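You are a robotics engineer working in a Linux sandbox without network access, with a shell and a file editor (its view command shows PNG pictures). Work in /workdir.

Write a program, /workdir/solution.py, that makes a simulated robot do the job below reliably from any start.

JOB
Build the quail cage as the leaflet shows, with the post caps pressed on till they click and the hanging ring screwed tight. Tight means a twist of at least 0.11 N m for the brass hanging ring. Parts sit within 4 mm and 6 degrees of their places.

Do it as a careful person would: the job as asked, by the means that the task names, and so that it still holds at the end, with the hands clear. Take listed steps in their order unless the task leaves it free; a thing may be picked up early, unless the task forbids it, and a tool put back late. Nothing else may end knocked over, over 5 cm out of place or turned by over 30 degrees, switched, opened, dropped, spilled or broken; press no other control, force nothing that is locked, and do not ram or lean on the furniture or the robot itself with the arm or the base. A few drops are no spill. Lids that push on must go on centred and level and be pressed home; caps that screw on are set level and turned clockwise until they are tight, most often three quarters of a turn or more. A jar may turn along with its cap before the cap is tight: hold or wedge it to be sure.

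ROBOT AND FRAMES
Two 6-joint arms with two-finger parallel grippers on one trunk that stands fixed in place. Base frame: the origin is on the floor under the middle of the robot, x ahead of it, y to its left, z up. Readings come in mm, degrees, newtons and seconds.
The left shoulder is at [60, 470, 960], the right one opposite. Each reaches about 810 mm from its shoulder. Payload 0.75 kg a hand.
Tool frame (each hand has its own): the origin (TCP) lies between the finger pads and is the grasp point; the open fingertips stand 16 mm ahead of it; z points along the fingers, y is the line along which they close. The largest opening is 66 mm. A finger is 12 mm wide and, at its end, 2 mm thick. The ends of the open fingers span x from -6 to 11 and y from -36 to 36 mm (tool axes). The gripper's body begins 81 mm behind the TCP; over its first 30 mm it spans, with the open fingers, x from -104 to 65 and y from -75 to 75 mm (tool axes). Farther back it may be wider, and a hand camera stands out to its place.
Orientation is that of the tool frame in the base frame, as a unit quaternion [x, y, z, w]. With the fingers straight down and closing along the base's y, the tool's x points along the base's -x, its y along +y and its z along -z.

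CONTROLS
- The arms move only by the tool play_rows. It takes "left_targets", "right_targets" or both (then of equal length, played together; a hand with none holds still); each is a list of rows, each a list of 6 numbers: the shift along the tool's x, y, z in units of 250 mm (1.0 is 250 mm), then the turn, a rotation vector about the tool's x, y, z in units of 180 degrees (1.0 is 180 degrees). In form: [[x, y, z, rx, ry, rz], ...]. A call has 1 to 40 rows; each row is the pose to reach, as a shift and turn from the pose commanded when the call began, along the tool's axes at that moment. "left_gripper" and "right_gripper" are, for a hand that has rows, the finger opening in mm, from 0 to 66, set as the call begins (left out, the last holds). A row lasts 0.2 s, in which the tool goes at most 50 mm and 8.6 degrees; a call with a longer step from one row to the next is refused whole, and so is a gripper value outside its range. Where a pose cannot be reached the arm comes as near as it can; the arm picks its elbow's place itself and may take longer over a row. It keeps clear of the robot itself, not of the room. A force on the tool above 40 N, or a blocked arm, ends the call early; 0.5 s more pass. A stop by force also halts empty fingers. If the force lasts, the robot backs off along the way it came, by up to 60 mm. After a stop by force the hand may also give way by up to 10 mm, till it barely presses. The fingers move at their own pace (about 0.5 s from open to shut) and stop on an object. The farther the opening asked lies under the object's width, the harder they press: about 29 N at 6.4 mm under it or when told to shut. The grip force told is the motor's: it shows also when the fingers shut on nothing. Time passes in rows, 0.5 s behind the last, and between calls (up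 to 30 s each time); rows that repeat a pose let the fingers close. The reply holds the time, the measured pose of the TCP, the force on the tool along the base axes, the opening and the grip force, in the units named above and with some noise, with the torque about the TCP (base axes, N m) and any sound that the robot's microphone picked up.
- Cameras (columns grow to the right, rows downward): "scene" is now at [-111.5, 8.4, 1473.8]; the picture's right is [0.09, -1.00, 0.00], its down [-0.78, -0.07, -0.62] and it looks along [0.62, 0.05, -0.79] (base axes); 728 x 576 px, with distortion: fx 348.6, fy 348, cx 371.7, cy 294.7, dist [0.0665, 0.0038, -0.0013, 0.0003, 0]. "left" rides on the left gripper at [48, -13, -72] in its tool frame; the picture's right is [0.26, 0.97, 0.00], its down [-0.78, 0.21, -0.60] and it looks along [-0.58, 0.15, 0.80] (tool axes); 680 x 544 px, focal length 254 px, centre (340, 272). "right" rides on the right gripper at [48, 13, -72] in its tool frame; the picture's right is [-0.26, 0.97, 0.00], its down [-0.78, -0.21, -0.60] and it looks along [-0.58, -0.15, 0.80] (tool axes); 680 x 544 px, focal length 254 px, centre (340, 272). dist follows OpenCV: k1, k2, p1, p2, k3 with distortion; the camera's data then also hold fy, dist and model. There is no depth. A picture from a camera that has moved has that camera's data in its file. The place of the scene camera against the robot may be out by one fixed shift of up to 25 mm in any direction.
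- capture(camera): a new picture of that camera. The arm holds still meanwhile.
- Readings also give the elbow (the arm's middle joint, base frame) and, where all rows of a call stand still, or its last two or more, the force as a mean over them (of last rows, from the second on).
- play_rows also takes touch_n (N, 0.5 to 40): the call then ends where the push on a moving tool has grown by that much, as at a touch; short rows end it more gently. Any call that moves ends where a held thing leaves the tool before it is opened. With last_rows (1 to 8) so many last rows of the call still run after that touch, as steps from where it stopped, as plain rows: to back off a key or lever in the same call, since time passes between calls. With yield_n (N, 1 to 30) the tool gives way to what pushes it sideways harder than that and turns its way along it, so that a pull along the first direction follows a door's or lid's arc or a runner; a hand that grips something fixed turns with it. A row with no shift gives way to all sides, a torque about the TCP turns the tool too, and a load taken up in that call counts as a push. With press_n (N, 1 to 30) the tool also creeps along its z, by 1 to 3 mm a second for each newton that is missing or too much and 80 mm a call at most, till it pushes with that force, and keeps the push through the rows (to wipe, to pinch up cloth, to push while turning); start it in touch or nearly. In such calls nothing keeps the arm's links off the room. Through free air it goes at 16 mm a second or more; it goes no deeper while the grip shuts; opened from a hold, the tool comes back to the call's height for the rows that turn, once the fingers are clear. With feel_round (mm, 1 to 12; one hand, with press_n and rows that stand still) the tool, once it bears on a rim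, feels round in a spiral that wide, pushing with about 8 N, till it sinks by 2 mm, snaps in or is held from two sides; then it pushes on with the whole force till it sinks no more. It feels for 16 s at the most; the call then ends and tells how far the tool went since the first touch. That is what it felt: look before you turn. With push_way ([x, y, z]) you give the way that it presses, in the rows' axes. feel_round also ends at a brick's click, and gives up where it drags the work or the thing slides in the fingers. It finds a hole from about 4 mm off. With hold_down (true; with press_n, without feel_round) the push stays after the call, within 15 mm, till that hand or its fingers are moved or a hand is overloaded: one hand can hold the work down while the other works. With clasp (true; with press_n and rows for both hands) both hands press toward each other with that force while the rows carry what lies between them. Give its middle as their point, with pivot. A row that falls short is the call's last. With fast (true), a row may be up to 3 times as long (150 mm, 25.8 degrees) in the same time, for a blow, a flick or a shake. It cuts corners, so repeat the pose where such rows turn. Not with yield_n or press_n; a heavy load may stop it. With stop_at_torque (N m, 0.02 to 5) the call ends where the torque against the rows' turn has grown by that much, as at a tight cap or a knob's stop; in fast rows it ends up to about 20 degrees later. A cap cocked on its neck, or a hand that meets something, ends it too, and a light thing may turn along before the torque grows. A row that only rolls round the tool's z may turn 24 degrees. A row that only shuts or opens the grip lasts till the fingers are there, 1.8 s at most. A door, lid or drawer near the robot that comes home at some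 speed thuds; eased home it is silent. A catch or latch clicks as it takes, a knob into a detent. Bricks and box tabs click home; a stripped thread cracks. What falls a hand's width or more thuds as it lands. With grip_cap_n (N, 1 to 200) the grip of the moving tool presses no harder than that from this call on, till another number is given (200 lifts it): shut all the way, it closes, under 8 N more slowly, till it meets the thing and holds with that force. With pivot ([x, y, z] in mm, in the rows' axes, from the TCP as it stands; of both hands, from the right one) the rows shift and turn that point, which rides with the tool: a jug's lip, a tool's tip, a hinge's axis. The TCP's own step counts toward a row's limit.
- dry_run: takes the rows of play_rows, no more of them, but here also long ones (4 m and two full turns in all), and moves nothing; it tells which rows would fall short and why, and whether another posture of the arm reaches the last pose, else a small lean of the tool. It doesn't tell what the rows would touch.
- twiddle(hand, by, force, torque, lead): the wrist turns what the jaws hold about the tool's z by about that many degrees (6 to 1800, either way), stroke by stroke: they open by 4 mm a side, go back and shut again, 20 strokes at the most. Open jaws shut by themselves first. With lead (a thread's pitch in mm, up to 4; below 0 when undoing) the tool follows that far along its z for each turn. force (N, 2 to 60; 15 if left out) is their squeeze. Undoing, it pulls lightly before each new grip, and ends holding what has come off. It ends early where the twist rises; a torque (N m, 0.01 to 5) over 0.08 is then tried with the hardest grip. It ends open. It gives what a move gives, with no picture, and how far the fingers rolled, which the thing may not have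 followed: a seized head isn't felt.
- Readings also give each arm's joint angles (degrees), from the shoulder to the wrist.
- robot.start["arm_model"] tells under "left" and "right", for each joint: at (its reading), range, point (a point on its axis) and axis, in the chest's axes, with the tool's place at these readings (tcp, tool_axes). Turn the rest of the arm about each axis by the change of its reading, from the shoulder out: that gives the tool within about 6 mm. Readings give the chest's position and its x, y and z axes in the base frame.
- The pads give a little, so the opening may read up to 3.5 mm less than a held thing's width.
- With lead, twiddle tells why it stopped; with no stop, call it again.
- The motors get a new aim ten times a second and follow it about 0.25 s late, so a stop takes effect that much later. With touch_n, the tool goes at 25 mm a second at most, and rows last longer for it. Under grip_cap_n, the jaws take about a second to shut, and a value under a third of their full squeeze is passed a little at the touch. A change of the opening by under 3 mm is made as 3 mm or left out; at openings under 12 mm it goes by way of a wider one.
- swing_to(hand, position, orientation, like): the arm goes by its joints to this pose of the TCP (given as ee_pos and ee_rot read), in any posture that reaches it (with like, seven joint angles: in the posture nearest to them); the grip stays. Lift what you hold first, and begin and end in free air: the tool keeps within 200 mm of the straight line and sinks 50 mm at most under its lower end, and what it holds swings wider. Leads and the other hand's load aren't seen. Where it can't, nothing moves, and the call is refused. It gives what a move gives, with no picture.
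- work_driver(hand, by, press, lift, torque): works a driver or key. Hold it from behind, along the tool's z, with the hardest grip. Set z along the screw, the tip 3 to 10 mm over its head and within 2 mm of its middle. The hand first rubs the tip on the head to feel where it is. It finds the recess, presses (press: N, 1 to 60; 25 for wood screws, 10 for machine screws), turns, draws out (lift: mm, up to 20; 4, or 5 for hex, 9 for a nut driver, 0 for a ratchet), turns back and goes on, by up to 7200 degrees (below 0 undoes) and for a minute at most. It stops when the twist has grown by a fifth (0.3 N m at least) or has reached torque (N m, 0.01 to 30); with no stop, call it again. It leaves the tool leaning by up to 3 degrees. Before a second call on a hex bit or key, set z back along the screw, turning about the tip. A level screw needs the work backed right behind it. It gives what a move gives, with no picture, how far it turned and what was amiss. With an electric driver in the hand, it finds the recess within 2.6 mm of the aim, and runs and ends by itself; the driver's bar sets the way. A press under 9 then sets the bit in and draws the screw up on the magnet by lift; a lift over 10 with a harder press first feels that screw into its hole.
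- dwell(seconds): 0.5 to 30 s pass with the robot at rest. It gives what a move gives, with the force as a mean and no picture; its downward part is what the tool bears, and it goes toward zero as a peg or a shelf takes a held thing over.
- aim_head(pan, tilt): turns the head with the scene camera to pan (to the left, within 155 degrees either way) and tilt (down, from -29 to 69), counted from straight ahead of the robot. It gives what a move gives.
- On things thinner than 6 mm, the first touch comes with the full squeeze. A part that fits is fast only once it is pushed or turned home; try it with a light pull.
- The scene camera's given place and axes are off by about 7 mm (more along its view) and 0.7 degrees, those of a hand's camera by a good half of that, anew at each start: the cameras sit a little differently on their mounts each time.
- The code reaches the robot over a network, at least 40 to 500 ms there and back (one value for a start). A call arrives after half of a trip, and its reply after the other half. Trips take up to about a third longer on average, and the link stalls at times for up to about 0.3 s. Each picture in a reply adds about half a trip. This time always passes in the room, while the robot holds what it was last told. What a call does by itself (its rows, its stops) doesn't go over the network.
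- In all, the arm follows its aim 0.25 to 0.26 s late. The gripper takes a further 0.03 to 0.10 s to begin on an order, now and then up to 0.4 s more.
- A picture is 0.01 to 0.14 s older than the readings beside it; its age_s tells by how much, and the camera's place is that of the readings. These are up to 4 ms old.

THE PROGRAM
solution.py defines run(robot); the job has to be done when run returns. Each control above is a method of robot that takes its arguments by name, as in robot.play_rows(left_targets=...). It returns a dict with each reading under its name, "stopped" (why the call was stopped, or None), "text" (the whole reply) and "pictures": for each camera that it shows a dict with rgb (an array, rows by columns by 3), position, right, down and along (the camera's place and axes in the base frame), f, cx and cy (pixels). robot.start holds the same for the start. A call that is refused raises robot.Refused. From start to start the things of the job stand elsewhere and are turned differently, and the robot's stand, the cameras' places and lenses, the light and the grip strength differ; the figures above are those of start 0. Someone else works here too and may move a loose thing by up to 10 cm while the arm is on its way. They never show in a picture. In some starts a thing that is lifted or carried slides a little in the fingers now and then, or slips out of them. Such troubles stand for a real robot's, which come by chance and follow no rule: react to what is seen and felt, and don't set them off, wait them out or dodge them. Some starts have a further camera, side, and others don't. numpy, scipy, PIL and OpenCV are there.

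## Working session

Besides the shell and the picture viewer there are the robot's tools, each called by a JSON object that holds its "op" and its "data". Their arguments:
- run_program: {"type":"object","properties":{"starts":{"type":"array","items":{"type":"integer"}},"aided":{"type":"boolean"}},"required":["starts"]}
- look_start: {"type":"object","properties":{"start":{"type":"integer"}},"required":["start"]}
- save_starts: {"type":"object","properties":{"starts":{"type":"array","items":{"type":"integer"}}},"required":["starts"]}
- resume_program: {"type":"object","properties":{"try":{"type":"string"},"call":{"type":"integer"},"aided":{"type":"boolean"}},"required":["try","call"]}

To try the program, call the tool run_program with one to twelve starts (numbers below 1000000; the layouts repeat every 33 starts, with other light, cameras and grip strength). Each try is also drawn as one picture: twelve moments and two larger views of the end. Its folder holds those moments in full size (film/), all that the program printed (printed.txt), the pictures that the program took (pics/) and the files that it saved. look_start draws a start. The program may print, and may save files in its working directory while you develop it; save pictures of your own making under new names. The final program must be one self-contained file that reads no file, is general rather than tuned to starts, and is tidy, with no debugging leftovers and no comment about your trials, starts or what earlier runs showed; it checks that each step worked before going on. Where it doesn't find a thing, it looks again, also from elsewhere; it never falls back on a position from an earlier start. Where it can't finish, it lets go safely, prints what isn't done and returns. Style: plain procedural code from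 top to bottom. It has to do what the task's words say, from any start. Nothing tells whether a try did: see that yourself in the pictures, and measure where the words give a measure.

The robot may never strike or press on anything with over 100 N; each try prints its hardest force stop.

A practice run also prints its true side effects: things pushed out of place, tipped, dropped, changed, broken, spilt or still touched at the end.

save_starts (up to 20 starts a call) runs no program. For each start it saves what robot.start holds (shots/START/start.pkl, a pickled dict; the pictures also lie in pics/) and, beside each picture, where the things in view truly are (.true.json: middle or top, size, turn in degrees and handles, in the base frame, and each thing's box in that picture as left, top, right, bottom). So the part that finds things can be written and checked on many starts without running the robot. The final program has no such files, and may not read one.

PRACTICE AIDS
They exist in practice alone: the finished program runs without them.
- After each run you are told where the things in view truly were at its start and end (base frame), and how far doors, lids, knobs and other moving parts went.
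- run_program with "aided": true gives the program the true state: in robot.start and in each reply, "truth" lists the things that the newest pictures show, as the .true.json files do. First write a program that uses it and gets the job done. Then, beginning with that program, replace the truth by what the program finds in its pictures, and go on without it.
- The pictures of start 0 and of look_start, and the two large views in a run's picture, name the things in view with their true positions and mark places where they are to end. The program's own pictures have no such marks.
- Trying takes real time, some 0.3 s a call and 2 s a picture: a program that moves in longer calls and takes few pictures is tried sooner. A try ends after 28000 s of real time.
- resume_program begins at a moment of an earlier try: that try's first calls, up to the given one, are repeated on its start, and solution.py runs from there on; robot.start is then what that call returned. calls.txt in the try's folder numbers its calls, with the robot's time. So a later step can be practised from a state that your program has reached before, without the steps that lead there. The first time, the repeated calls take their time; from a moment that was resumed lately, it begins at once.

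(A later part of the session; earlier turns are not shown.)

View /workdir/v/a.png

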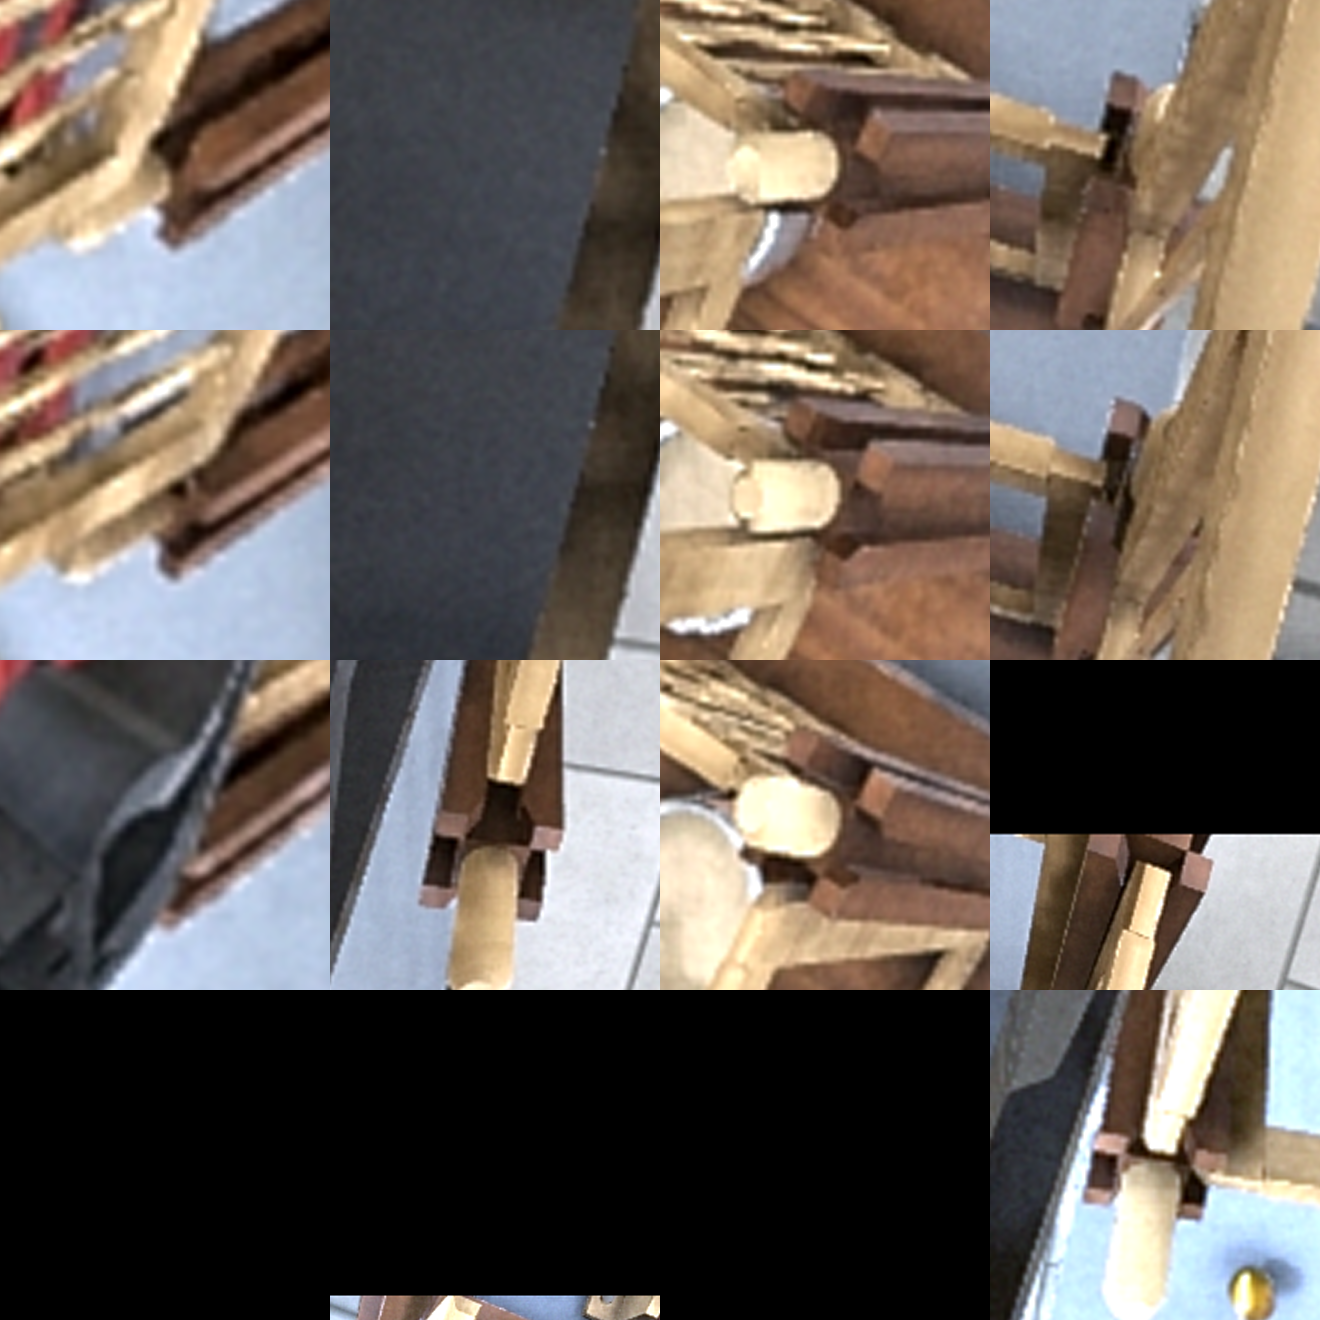

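```bash
cd /workdir && wc -l src/*.py && cat src/g_handle.py
```

```text
   152 src/a_arm.py
   156 src/b_parts.py
   416 src/c_see.py
   309 src/d_move.py
   229 src/e_look.py
   214 src/f_find.py
   463 src/g_handle.py
   561 src/h_job.py
   169 src/z_run.py
  2669 total
# ---------------------------------------------------------------- planning grasps

ROUND = range(0, 360, 15)
BACK = 45.0  # the length of the straight approach


def grasps_at(points, yaws, tilts, best_tilt, width, depth=9.0, rolls=(0, 180), cost=0.0, leans=(0,), pad=PAD_X,
              slack=18):
    """Grasps: tool poses in a part's frame, with their costs. The pads meet the points depth ahead of the TCP.
    A grasp may be taken with a lean to the side; the part then swings into line with the pads. The fingers come
    opened wide, need room for the opening girth, and leave ajar."""
    return [SimpleNamespace(pose=pose(point, R) @ pose([-pad, 0, -depth]), point=point, width=width, least=width - 5,
                            taken=pose(point, turn(lean * flat(0, 0, 0, yaw)[:3, 0]) @ R) @ pose([-pad, 0, -depth]),
                            wide=min(width + slack, 66), girth=min(width + slack, 66), ajar=min(width + 13, 66),
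                            cost=cost + abs(tilt - best_tilt) / 60 + abs(point[0]) / 40 + abs(lean) / 12)
            for point in np.array(points, float) for yaw in yaws for tilt in tilts for lean in leans
            for R in [pointing(yaw, tilt, roll) for roll in rolls]]


def make_grasps():
    """The grasps for each kind of part. Deep ones cost least, as a part may slide in the fingers."""
    grasps = {name: grasps_at([(0, 0, 14)], ROUND, (0, 10, 18, 24, 36), 0, 2 * r, leans=(0, -9, 9))
              + grasps_at([(0, 0, 24)], ROUND, (0, 10, 18, 24, 36, 48), 0, 2 * r, cost=1.2, leans=(0, -9, 9))
              + grasps_at([(0, 0, 24)], range(0, 360, 10), (44, 50, 56), 0, 2 * r, cost=2, slack=10)
              + grasps_at([(0, 0, 16)], ROUND, (60, 75, 90, 125, 140), 60, 2 * r, cost=3) for name, r in CUP_RADIUS.items()}
    grasps["post"] = [grasp for below, depth, cost in ((34, 6, 0), (22, 6, 0.3), (50, 10, 1.5)) for grasp in grasps_at(
        [(0, 0, POST_TOP - below)], range(0, 360, 90), range(0, 100, 10), 20, 22, depth, cost=cost)]
    for grasp in grasps["post"]:
        grasp.cost += 0.5 * (grasp.pose[2, 0] > 0.2)  # from above, the camera does not see the post's foot
    for name, h in PANEL_HEIGHT.items():
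        grasps[name] = [grasp for depth, cost in ((-8, 0), (-2, 0.3), (11, 1.1))
                        for grasp in grasps_at([(x, 0, h - 6) for x in (0, -16, 16, -32, 32)], (0, 180),
                                               range(0, 80, 10), 0, 6, depth, cost=cost, leans=(0, -6, 6, -12, 12))]
    grasps["roof"] = grasps_at([(0, 0, 61)], ROUND, range(0, 90, 10), 0, 25, 6)
    grasps["cap"] = (grasps_at([(0, 0, 12)], ROUND, range(0, 141, 8), 48, 20.5, 11)
                     + grasps_at([(0, 0, 15.5)], ROUND, [90], 90, 31.5, 10, (90, 270), 1.5))
    grasps["ring"] = (grasps_at([(0, 0, EYE_MIDDLE)], (90, 270), range(54, 141, 6), 64, 2 * (EYE + WIRE), 12)
                      + grasps_at([(0, 0, 7)], (90, 270), range(60, 141, 10), 105, 2 * BARREL[0], 10, cost=0.3)
                      + grasps_at([(0, 0, 9)], (0, 180), (0,), 0, 2 * BARREL[0], 10, (0,), pad=0.7))
    grasps["presser"] = [grasp for yaw in ROUND for tilt in range(0, 36, 6) for grasp in grasps_at(
        [carry(flat(0, 0, 25.5, yaw), [-tilt / 10, 0, 0])], [yaw], [tilt], -10, 12.5, 16, (90, 270), slack=0)]
    grasps["peg"] = grasps_at([(0, 0, POST_TOP + 11)], ROUND, range(0, 60, 10), 0, 9.6, 10, range(0, 360, 90), slack=28)
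    grasps["peg"] = [grasp for grasp in grasps["peg"] if abs(grasp.pose[2, 1]) < 0.4]
    return grasps


def pinches(name, hand):
    """Shallow, narrow grasps from all sides, for a cap or the ring that lies where the proper ones have no room.
    The best are those that meet the part with the middle of both pads."""
    M, world, grasps = where(name), solids(without=name), []
    points = carry(M, [(0, 0, z) for z in ((6, 10, EYE_MIDDLE) if name == "ring" else (8, 12, 15, 18))])
    for grasp in grasps_at(points, range(0, 360, 10), range(0, 57, 7), 0, 0, 12.5, leans=(0, -10, 10, -20, 20)):
        if reach(hand, grasp.taken) is not None:
            x, y, z = carry(inv(grasp.taken) @ M, W.shapes[kind(name)].hull).T
            near, miss = (np.abs(x - PAD_X) < 9) & (z < 19), np.hypot(np.abs(x - PAD_X).clip(1.5) - 1.5, z.clip(12) - 12)
            ends = y[near].min(), y[near].max()
            tool, width = grasp.taken @ pose([0, np.mean(ends), 0]), np.ptp(ends)
            balls = hand_balls(hand, width + 8)
            gap = gaps(world, np.c_[carry(tool, balls[:, :3]), balls[:, 3]]).min()
            cost = 0.4 * sum(miss[near & (np.abs(y - end) < 0.15)].min() for end in ends) + 0.5 * max(2 - gap, 0)
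            grasps.append(SimpleNamespace(pose=inv(M) @ tool, taken=inv(M) @ tool, point=carry(inv(M) @ tool, TIPS[0]),
                                          width=width, least=12, wide=width + 8, girth=width - 6, ajar=width + 13, cost=cost))
    return grasps


def awkwardness(hand, tool, rise, on_tool, world, open_world=None):
    """The cost of working at a tool pose, coming along the fingers and leaving upward or the reverse."""
    poses = [tool, lifted(tool, rise), lifted(tool, rise / 2)] + [tool @ pose([0, 0, -d]) for d in (BACK, 15, 30)]
    postures, gap = [], 25.0
    for M in poses:
        postures.append(reach(hand, M))
        if postures[-1] is None or np.abs(postures[-1] - postures[0]).max() > 75:
            return np.inf
    for k, q in enumerate(postures):
        gap = min(gap, room(hand, q, on_tool, world if k in (1, 2) or open_world is None else open_world))
        if gap < 1.0:
            return np.inf
    return max(map(strain, postures)) + max(1 - gap / 10, 0)


def drop_for(hand, grasp, job, seat, world):
    """The cost of bringing a part in this grasp to a seat, and the least height over it to let go at."""
    tool, on_tool = seat @ grasp.pose, hand_balls(hand, grasp.ajar)
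    q, options = reach(hand, lifted(tool, job.hover)), [(np.inf, 0)]
    for drop in job.drops if q is not None else ():
        if drop / 30 < min(options)[0]:
            options.append((awkwardness(hand, lifted(tool, drop), job.hover - drop, on_tool, world) + drop / 30, drop))
    return (*min(options), q)


def seat_for(hand, grasp, job, world, start, memory):
    """The cheapest seat for a part that is brought from the posture start: cost, the seat's number, and the
    height to let go at. For screwing, the wrist is best wound back."""
    options = [(np.inf, 0, 0)]
    for k, seat in enumerate(job.seats()):
        key = hand, grasp.ajar, np.rint(seat @ grasp.pose * [20, 20, 20, 0.5]).astype(int).tobytes()
        if key not in memory:
            memory[key] = drop_for(hand, grasp, job, seat, world)
        cost, drop, q = memory[key]
        if cost < np.inf:
            way = (SENSE[hand] * q[5] + 171) / 100 if job.fasten is screw_on else np.abs(q - start).sum() / 1200
            options.append((cost + way, k, drop))
    return min(options)


def ways_to_take(job, M, grasps=None):
    """The hands and grasps, cheapest first, that may take a part lying at the pose M, judged by reach alone."""
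    options = []
    for grasp in filter(job.suits, grasps or W.grasps[kind(job.name)]):
        tool = M @ grasp.taken
        if abs(tool[2, 1]) < 0.4 and tool[2, 2] < 0.02:
            failures = sum(np.trace(tool[:3, :3].T @ R) > 2.85 for R in W.failed.get(job.name, ()))
            cost, postures = grasp.cost + 3 * abs(tool[2, 1]) + failures, [(hand, reach(hand, tool)) for hand in HANDS]
            options += [(cost + strain(q), cost, hand, grasp, q) for hand, q in postures if q is not None]
    return sorted(options, key=lambda option: option[0])


def rise_of(name):
    """How far a part is lifted straight up to come free."""
    return 45 if name in PANELS else 35


def plan(job):
    """The best hand and grasp for taking a part to one of the job's seats, or None."""
    name, best, memory = job.name, None, {}
    M, world, open_world = where(name), solids(without=name), solids()
    for least, cost, hand, grasp, q in ways_to_take(job, M, job.grasps and job.grasps()):
        if best and least > best.cost - 0.25:
            break
        cost += awkwardness(hand, M @ grasp.taken, rise_of(name), hand_balls(hand, grasp.girth), world,
                            world if name in CAPS + ["ring"] else open_world)
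        if cost < (best.cost if best else np.inf):
            placing, seat, drop = seat_for(hand, grasp, job, world, q, memory)
            if cost + placing < (best.cost if best else np.inf):
                best = SimpleNamespace(cost=cost + placing, hand=hand, grasp=grasp, seat=seat, drop=drop)
    return best


# ---------------------------------------------------------------- taking and setting down

def landmarks():
    """The parts by which the cage is told, the plainest first."""
    return [name for name in W.placed if known(name) and name in ["roof", *WELLS, *POSTS]] + ["floor"]


def shaken(share):
    """Allows for the cage sliding on the table, and for its posts and roof shifting in their play."""
    for name in landmarks():
        if name == "floor":
            loosen(name, share * np.array([2.8, 2.8, 0, 0, 0, 1.4]))
        elif name not in WELLS:
            loosen(name, share * np.array([0.1, 0.1, 0.1, 0.7, 0.7, 0.5] if name in POSTS else [1, 1, 0.3, 0.1, 0.1, 0.4]))


def spot(name, cameras, spread):
    """Looks at a part, and at the cage if the part is on it or both cameras look. Tells whether the part was seen."""
    loosen(name, spread)
    names = [name]
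    if len(cameras) > 1 or "floor" in family_line(name):
        shaken(0.15)
        names = list(dict.fromkeys(landmarks() + names))
    suspects = [body for body in dict.fromkeys(["floor", name]) if body in names and W.bodies[body].parent != "racks"]
    return found(look(cameras, names, suspects)[name])


def note_rest(name, parent, M):
    """Remembers a pose at which a part may be found if it gets lost."""
    W.rests[name] = [(parent, inv(where(parent)) @ M)] + W.rests.get(name, [])[:1]


def lose(name):
    """Forgets where a part is, and looks for it in the last pictures."""
    note_rest(name, W.bodies[name].parent, where(name))
    W.hints, W.bodies[name].present = [where(name)[:3, 3]], False
    W.hints += discover(W.pics[-1], [name])


def take(name, hand, grasp):
    """Closes the fingers, which stand open before the part, on it."""
    arm = W.arm[hand]
    for distance in (BACK, 22):
        if distance < BACK:
            slide(hand, where(name) @ grasp.taken @ pose([0, 0, -distance]))
        loose = W.bodies[name].parent is None
        if not spot(name, [hand], NUDGE if loose else NUDGE / 2) and loose:
            lose(name)
            raise Trouble(f"the {name} is not where it was")
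    tool = where(name) @ grasp.taken
    W.failed[name] = W.failed.get(name, []) + [tool[:3, :3]]  # till the part has been delivered
    settle(hand, tool @ pose([0, 0, -16]), TIPS, 1.5, 2)
    slide(hand, tool, 0.2)
    if settle(hand, tool, TIPS, 0.9, 3) > 4:
        raise Trouble(f"the {hand} hand does not get at the {name}")
    set_fingers(hand, 0)
    if not max(grasp.least, 2) < arm.opening < grasp.width + 4:
        lose(name)
        raise Trouble(f"the fingers missed the {name}")
    note_rest(name, W.bodies[name].parent, where(name))
    arm.home, local = W.rests[name][0], inv(where(hand)) @ where(name)
    point, across = carry(local, grasp.point), local[:3, :3] @ grasp.pose[:3, 1]
    R = turn(np.degrees(cross(across, np.array([0, 1.0, 0])))) @ local[:3, :3]
    arm.held, arm.grasp = name, grasp
    put(name, hand, pose(point * [1, 0, 1] - R @ grasp.point, R), [1, 0.4, 1, 1, 1.5, 1])


def grasp_in(hand):
    """The grasp as the hand has it now."""
    return SimpleNamespace(pose=inv(where(W.arm[hand].held)) @ where(hand), ajar=W.arm[hand].grasp.ajar)


def post_observer(hand, job, grasp, number, drop, afresh=False):
    """Takes the other hand to where it will see the part go in."""
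    seat = job.seats()[number]
    poses = [lifted(seat, job.entry + 7), lifted(seat, job.hover), lifted(seat, drop), where(job.name)]
    tools = [M @ grasp.pose for M in poses]
    postures = [backward(hand, tool) for tool in tools + [tools[2] @ pose([0, 0, -BACK])]]
    busy = [arm_balls(hand, q, hand_balls(hand, grasp.ajar)) for q in postures if q is not None]
    keys = carry(lifted(seat, job.entry), job.keys)
    subjects = {mate: subject_at(keys[[norm(keys - where(mate)[:3, 3], axis=1).argmin()]], where(mate),
                                 [1.5, 1.5, 1, 0.5, 0.5, 0.7]) for mate in job.mates}
    subjects[job.name] = subject_at(keys, tools[0], [1.5, 1.5, 1.5, 0.5, 2.5, 0.5])
    watch(OTHER[hand], subjects, busy or [other_balls(OTHER[hand])], {job.name: poses[0]}, afresh)


def check_grip(hand):
    if W.arm[hand].opening < 2:
        raise Trouble(f"the {W.arm[hand].held} has slipped out")


def home_of(hand):
    """The pose from which the held part was taken."""
    parent, local = W.arm[hand].home
    return where(parent) @ local


def fetch(job, choice):
    """Takes a part and lifts it free, so that its foot goes straight up even if it swings in the fingers."""
    name, hand, grasp = job.name, choice.hand, choice.grasp
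    tool = where(name) @ grasp.taken
    make_way(hand, [tool, tool @ pose([0, 0, -BACK]), lifted(tool, rise_of(name))])
    travel(hand, reach(hand, tool @ pose([0, 0, -BACK])), grasp.wide)
    if job.mates:
        post_observer(hand, job, grasp, choice.seat, choice.drop)
    take(name, hand, grasp)
    W.arm[hand].job = job
    if not has_entered(job):
        swing = (home_of(hand) - where(name))[:3, 3] * [1, 1, 0]
        slide(hand, pose(swing + rise_of(name) * UP) @ where(hand), 0.2, free=False)


def tool_for(hand, seat):
    """The tool pose that has the held part at the seat."""
    return seat @ grasp_in(hand).pose


def height_over(name, seat):
    return where(name)[2, 3] - seat[2, 3]


def lower(hand, job, seat, end):
    """Lowers the held part in steps to the height end over its seat. Returns the height at which it came to rest."""
    height = min(height_over(job.name, seat), job.entry + 5)
    for _ in range(24):
        rest = height_over(job.name, seat)
        if rest < end + 0.8 or rest - height > (job.push if rest < job.entry - 3 else 5):
            break
        step = 20 if rest < job.entry - 10 and rest - height < 3 else 3.5
        height = max(height - step, min(height - 2.5, end + 1))
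        slide(hand, tool_for(hand, lifted(seat, height)), 0.2, free=height > job.entry + 1)
    return height_over(job.name, seat)


def keys_off(job, seat):
    """By how much each of a part's keys is off its place on a seat."""
    return carry(where(job.name), job.keys) - carry(seat, job.keys)


def sight(hand, job, number, drop, afresh):
    """Looks at the held part and its mates, from further sides until the other hand's camera has seen them and,
    if afresh, until a new side changes little."""
    for count in range(3 + afresh if job.mates else 1):
        check_grip(hand)
        if job.mates and (afresh or count):
            post_observer(hand, job, grasp_in(hand), number, drop, afresh=True)
        before = keys_off(job, job.seats()[number])
        spot(job.name, [OTHER[hand], hand] if job.mates else [hand], SLIP * 0.7)
        change = norm((keys_off(job, job.seats()[number]) - before)[:, :2], axis=1).max()
        seen = job.mates and found(W.shares[OTHER[hand]][job.name]) and sum(
            found(best_share(mate), 0.4) for mate in job.mates) >= len(job.mates) / 2
        if seen and (change < 1.6 or not afresh):
            return


def carry_over(hand, job):
    """Carries the held part to above the best seat. Returns the seat's number and the height to let go at."""
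    check_grip(hand)
    spot(job.name, [hand], SLIP)
    world = solids(without=job.name)
    if has_entered(job):
        return nearest_seat(job), drop_for(hand, grasp_in(hand), job, job.seats()[nearest_seat(job)], world)[1]
    cost, number, drop = seat_for(hand, grasp_in(hand), job, world, angles(hand), {})
    if cost == np.inf:
        cost, number, drop = seat_for(hand, W.arm[hand].grasp, job, world, angles(hand), {})
    goal = reach(hand, tool_for(hand, lifted(job.seats()[number], job.hover))) if cost < np.inf else None
    if goal is None:
        raise Trouble(f"the {job.name} cannot be brought to its place")
    tool = tool_for(hand, lifted(job.seats()[number], drop))
    make_way(hand, [forward(hand, goal), tool, tool @ pose([0, 0, -BACK])])
    travel(hand, goal)
    return number, drop


def go_on(hand, job, number, drop):
    """Looks whether a wide part has entered at all of its keys, as it may just have swung in the fingers, and if so
    lowers it on. Returns its height."""
    loosen(job.name, SLIP)
    sight(hand, job, number, drop, False)
    seat = job.seats()[number]
    miss = keys_off(job, seat)
    if miss[:, 2].max() > job.entry - 5 or norm(miss[:, :2], axis=1).max() > 6:
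        return job.entry
    return lower(hand, job, seat, drop)


def set_down(hand, job):
    """Carries the held part to a seat and lowers it in. What has gone in deep is never pulled out again, as the
    cage would come along. Returns the seat's number."""
    name, wide = job.name, len(job.keys) > 1
    number, drop = carry_over(hand, job)
    note_rest(name, job.base, job.seats()[number])
    sight(hand, job, number, drop, False)
    for count in range(6):
        rest = height_over(name, job.seats()[number])
        if job.mates and rest > job.entry - 1:
            if not W.arm[hand].anchored or count:
                anchor(hand)
            slide(hand, tool_for(hand, lifted(job.seats()[number], job.entry + 7)))
        if job.mates:
            sight(hand, job, number, drop, bool(rest > job.entry - 1 and wide or count in (2, 4)))
        seat, keys = job.seats()[number], carry(inv(grasp_in(hand).pose), job.keys)
        cost, least, _ = drop_for(hand, grasp_in(hand), job, seat, solids(without=name))
        drop = least if cost < np.inf else drop
        if rest > job.entry - 1:
            settle(hand, tool_for(hand, lifted(seat, job.entry + 5)), keys, 0.8 if job.mates else 2, 4)
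        rest = lower(hand, job, seat, max(drop, job.entry - 11) if wide and rest > job.entry - 7 else drop)
        if wide and rest < job.entry - 3:
            rest = go_on(hand, job, number, drop)
        deep = rest < job.entry - 14
        down = rest < drop + (3 if job.mates else 12) or deep and (rest < 60 or count > 1)
        if job.fasten(hand, job, seat) if job.fasten else down:
            return nearest_seat(job) if job.fasten else number
        clearance = 1 if deep else job.entry + 10 - keys_off(job, seat)[:, 2].min()
        slide(hand, lifted(where(hand), clearance), 0.2, free=False)
        shaken(1)
        loosen(name, 0.6 * SLID)
    raise Trouble(f"the {name} does not go into its place")


def inspect(hand, job, spread):
    """Looks, if need be from further sides, whether a part that this hand has let go lies where it is thought to."""
    name, other = job.name, OTHER[hand]
    if not job.mates:
        return spot(name, [hand], spread)
    for count in range(3):
        if count:
            subject = subject_at(carry(where(name), job.keys), where(name), [2, 2, 4, 1, 1, 1])
            watch(other, {name: subject}, [other_balls(other)], {}, True)
        spot(name, [other, hand], spread)
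        if found(W.shares[other][name] if name in PANELS else best_share(name), 0.5):
            return True
    return found(best_share(name), 0.6)


def let_go(hand, job, seat):
    """Opens the fingers, draws them back and looks whether the part has stayed."""
    arm, name = W.arm[hand], job.name
    set_fingers(hand, max(arm.grasp.ajar, arm.opening + 8))
    arm.held = None
    put(name, job.base, inv(where(job.base)) @ seat, job.play)
    slide(hand, where(hand) @ pose([0, 0, -BACK]), free=False)
    anchor(hand)
    shaken(1 if job.mates else 0)
    if name not in W.fastened and not inspect(hand, job, np.multiply(job.play, 0.5)):
        lose(name)
        hunt([name], W.hints)


def nearest_seat(job):
    return np.argmin([norm(turn_of(seat[:3, :3] @ where(job.name)[:3, :3].T)) for seat in job.seats()])


def misfit(job):
    """How far (mm) the part is off the nearest of its seats: to the side, and in height."""
    points = np.vstack([job.keys, job.keys[0] + 30 * UP])
    misses = [np.abs(carry(where(job.name), points) - carry(seat, points)) for seat in job.seats()]
    miss = min(misses, key=np.sum)
    return norm(miss[:, :2], axis=1).max(), miss[:, 2].max()


def has_entered(job):
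    """Whether a part is on its way into its mates."""
    return bool(job.mates) and np.less(misfit(job), (8, job.entry - 1)).all()


def bring(job, choice):
    """Takes a part and sets it down on one of the job's seats."""
    if not holder(job.name):
        fetch(job, choice)
    hand = holder(job.name)
    number = set_down(hand, job)
    let_go(hand, job, job.seats()[number])


def push_home(job):
    """Takes hold of a part that has stuck on its way in, and pushes it on."""
    seat, top = job.seats()[nearest_seat(job)], where(job.name)
    rest = height_over(job.name, seat)
    choice = plan(SimpleNamespace(**{**vars(job), "seats": lambda: [seat], "hover": rest + 1,
                                     "drops": [drop for drop in job.drops if drop < rest - 3]}))
    if choice:
        hand, tool = choice.hand, top @ choice.grasp.taken @ pose([0, 0, -BACK])
        make_way(hand, [tool, top @ choice.grasp.taken, seat @ choice.grasp.pose])
        travel(hand, reach(hand, tool), choice.grasp.wide)
        take(job.name, hand, choice.grasp)
        W.arm[hand].job = job
        lower(hand, job, seat, choice.drop - 3)
        let_go(hand, job, seat)


def sits(job):
    """Whether a part is in its seat. If it has only gone in part of the way, it is pushed home first."""
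    if holder(job.name) or not job.mates:
        return False
    for allowed in (3.5, 6):
        aside, height = misfit(job)
        if aside < 6 and allowed < height < job.entry - 2 and not job.fasten:
            push_home(job)
    aside, height = misfit(job)
    return job.name in W.fastened if job.fasten else aside < 6 and height < max(7, job.entry - 14)


def deliver(name, stages):
    """Does the first of the jobs that stages() gives. The later ones lay the part so that earlier ones can be done."""
    allowed = 9
    for _ in range(5):
        hunt([name], W.hints)
        jobs = stages()
        if sits(jobs[0]):
            return
        for rank, job in enumerate(jobs[:allowed]):
            choice = None if holder(name) else plan(job)
            if choice or holder(name) and job.suits(W.arm[holder(name)].grasp) and rank == W.rank:
                break
        else:
            break
        W.rank, allowed = rank, max(rank, 1)
        bring(job, choice)
        W.failed.pop(name, None)
        if rank == 0 and not job.mates:
            return
    raise Trouble(f"no grasp brings the {name} to its place")
```

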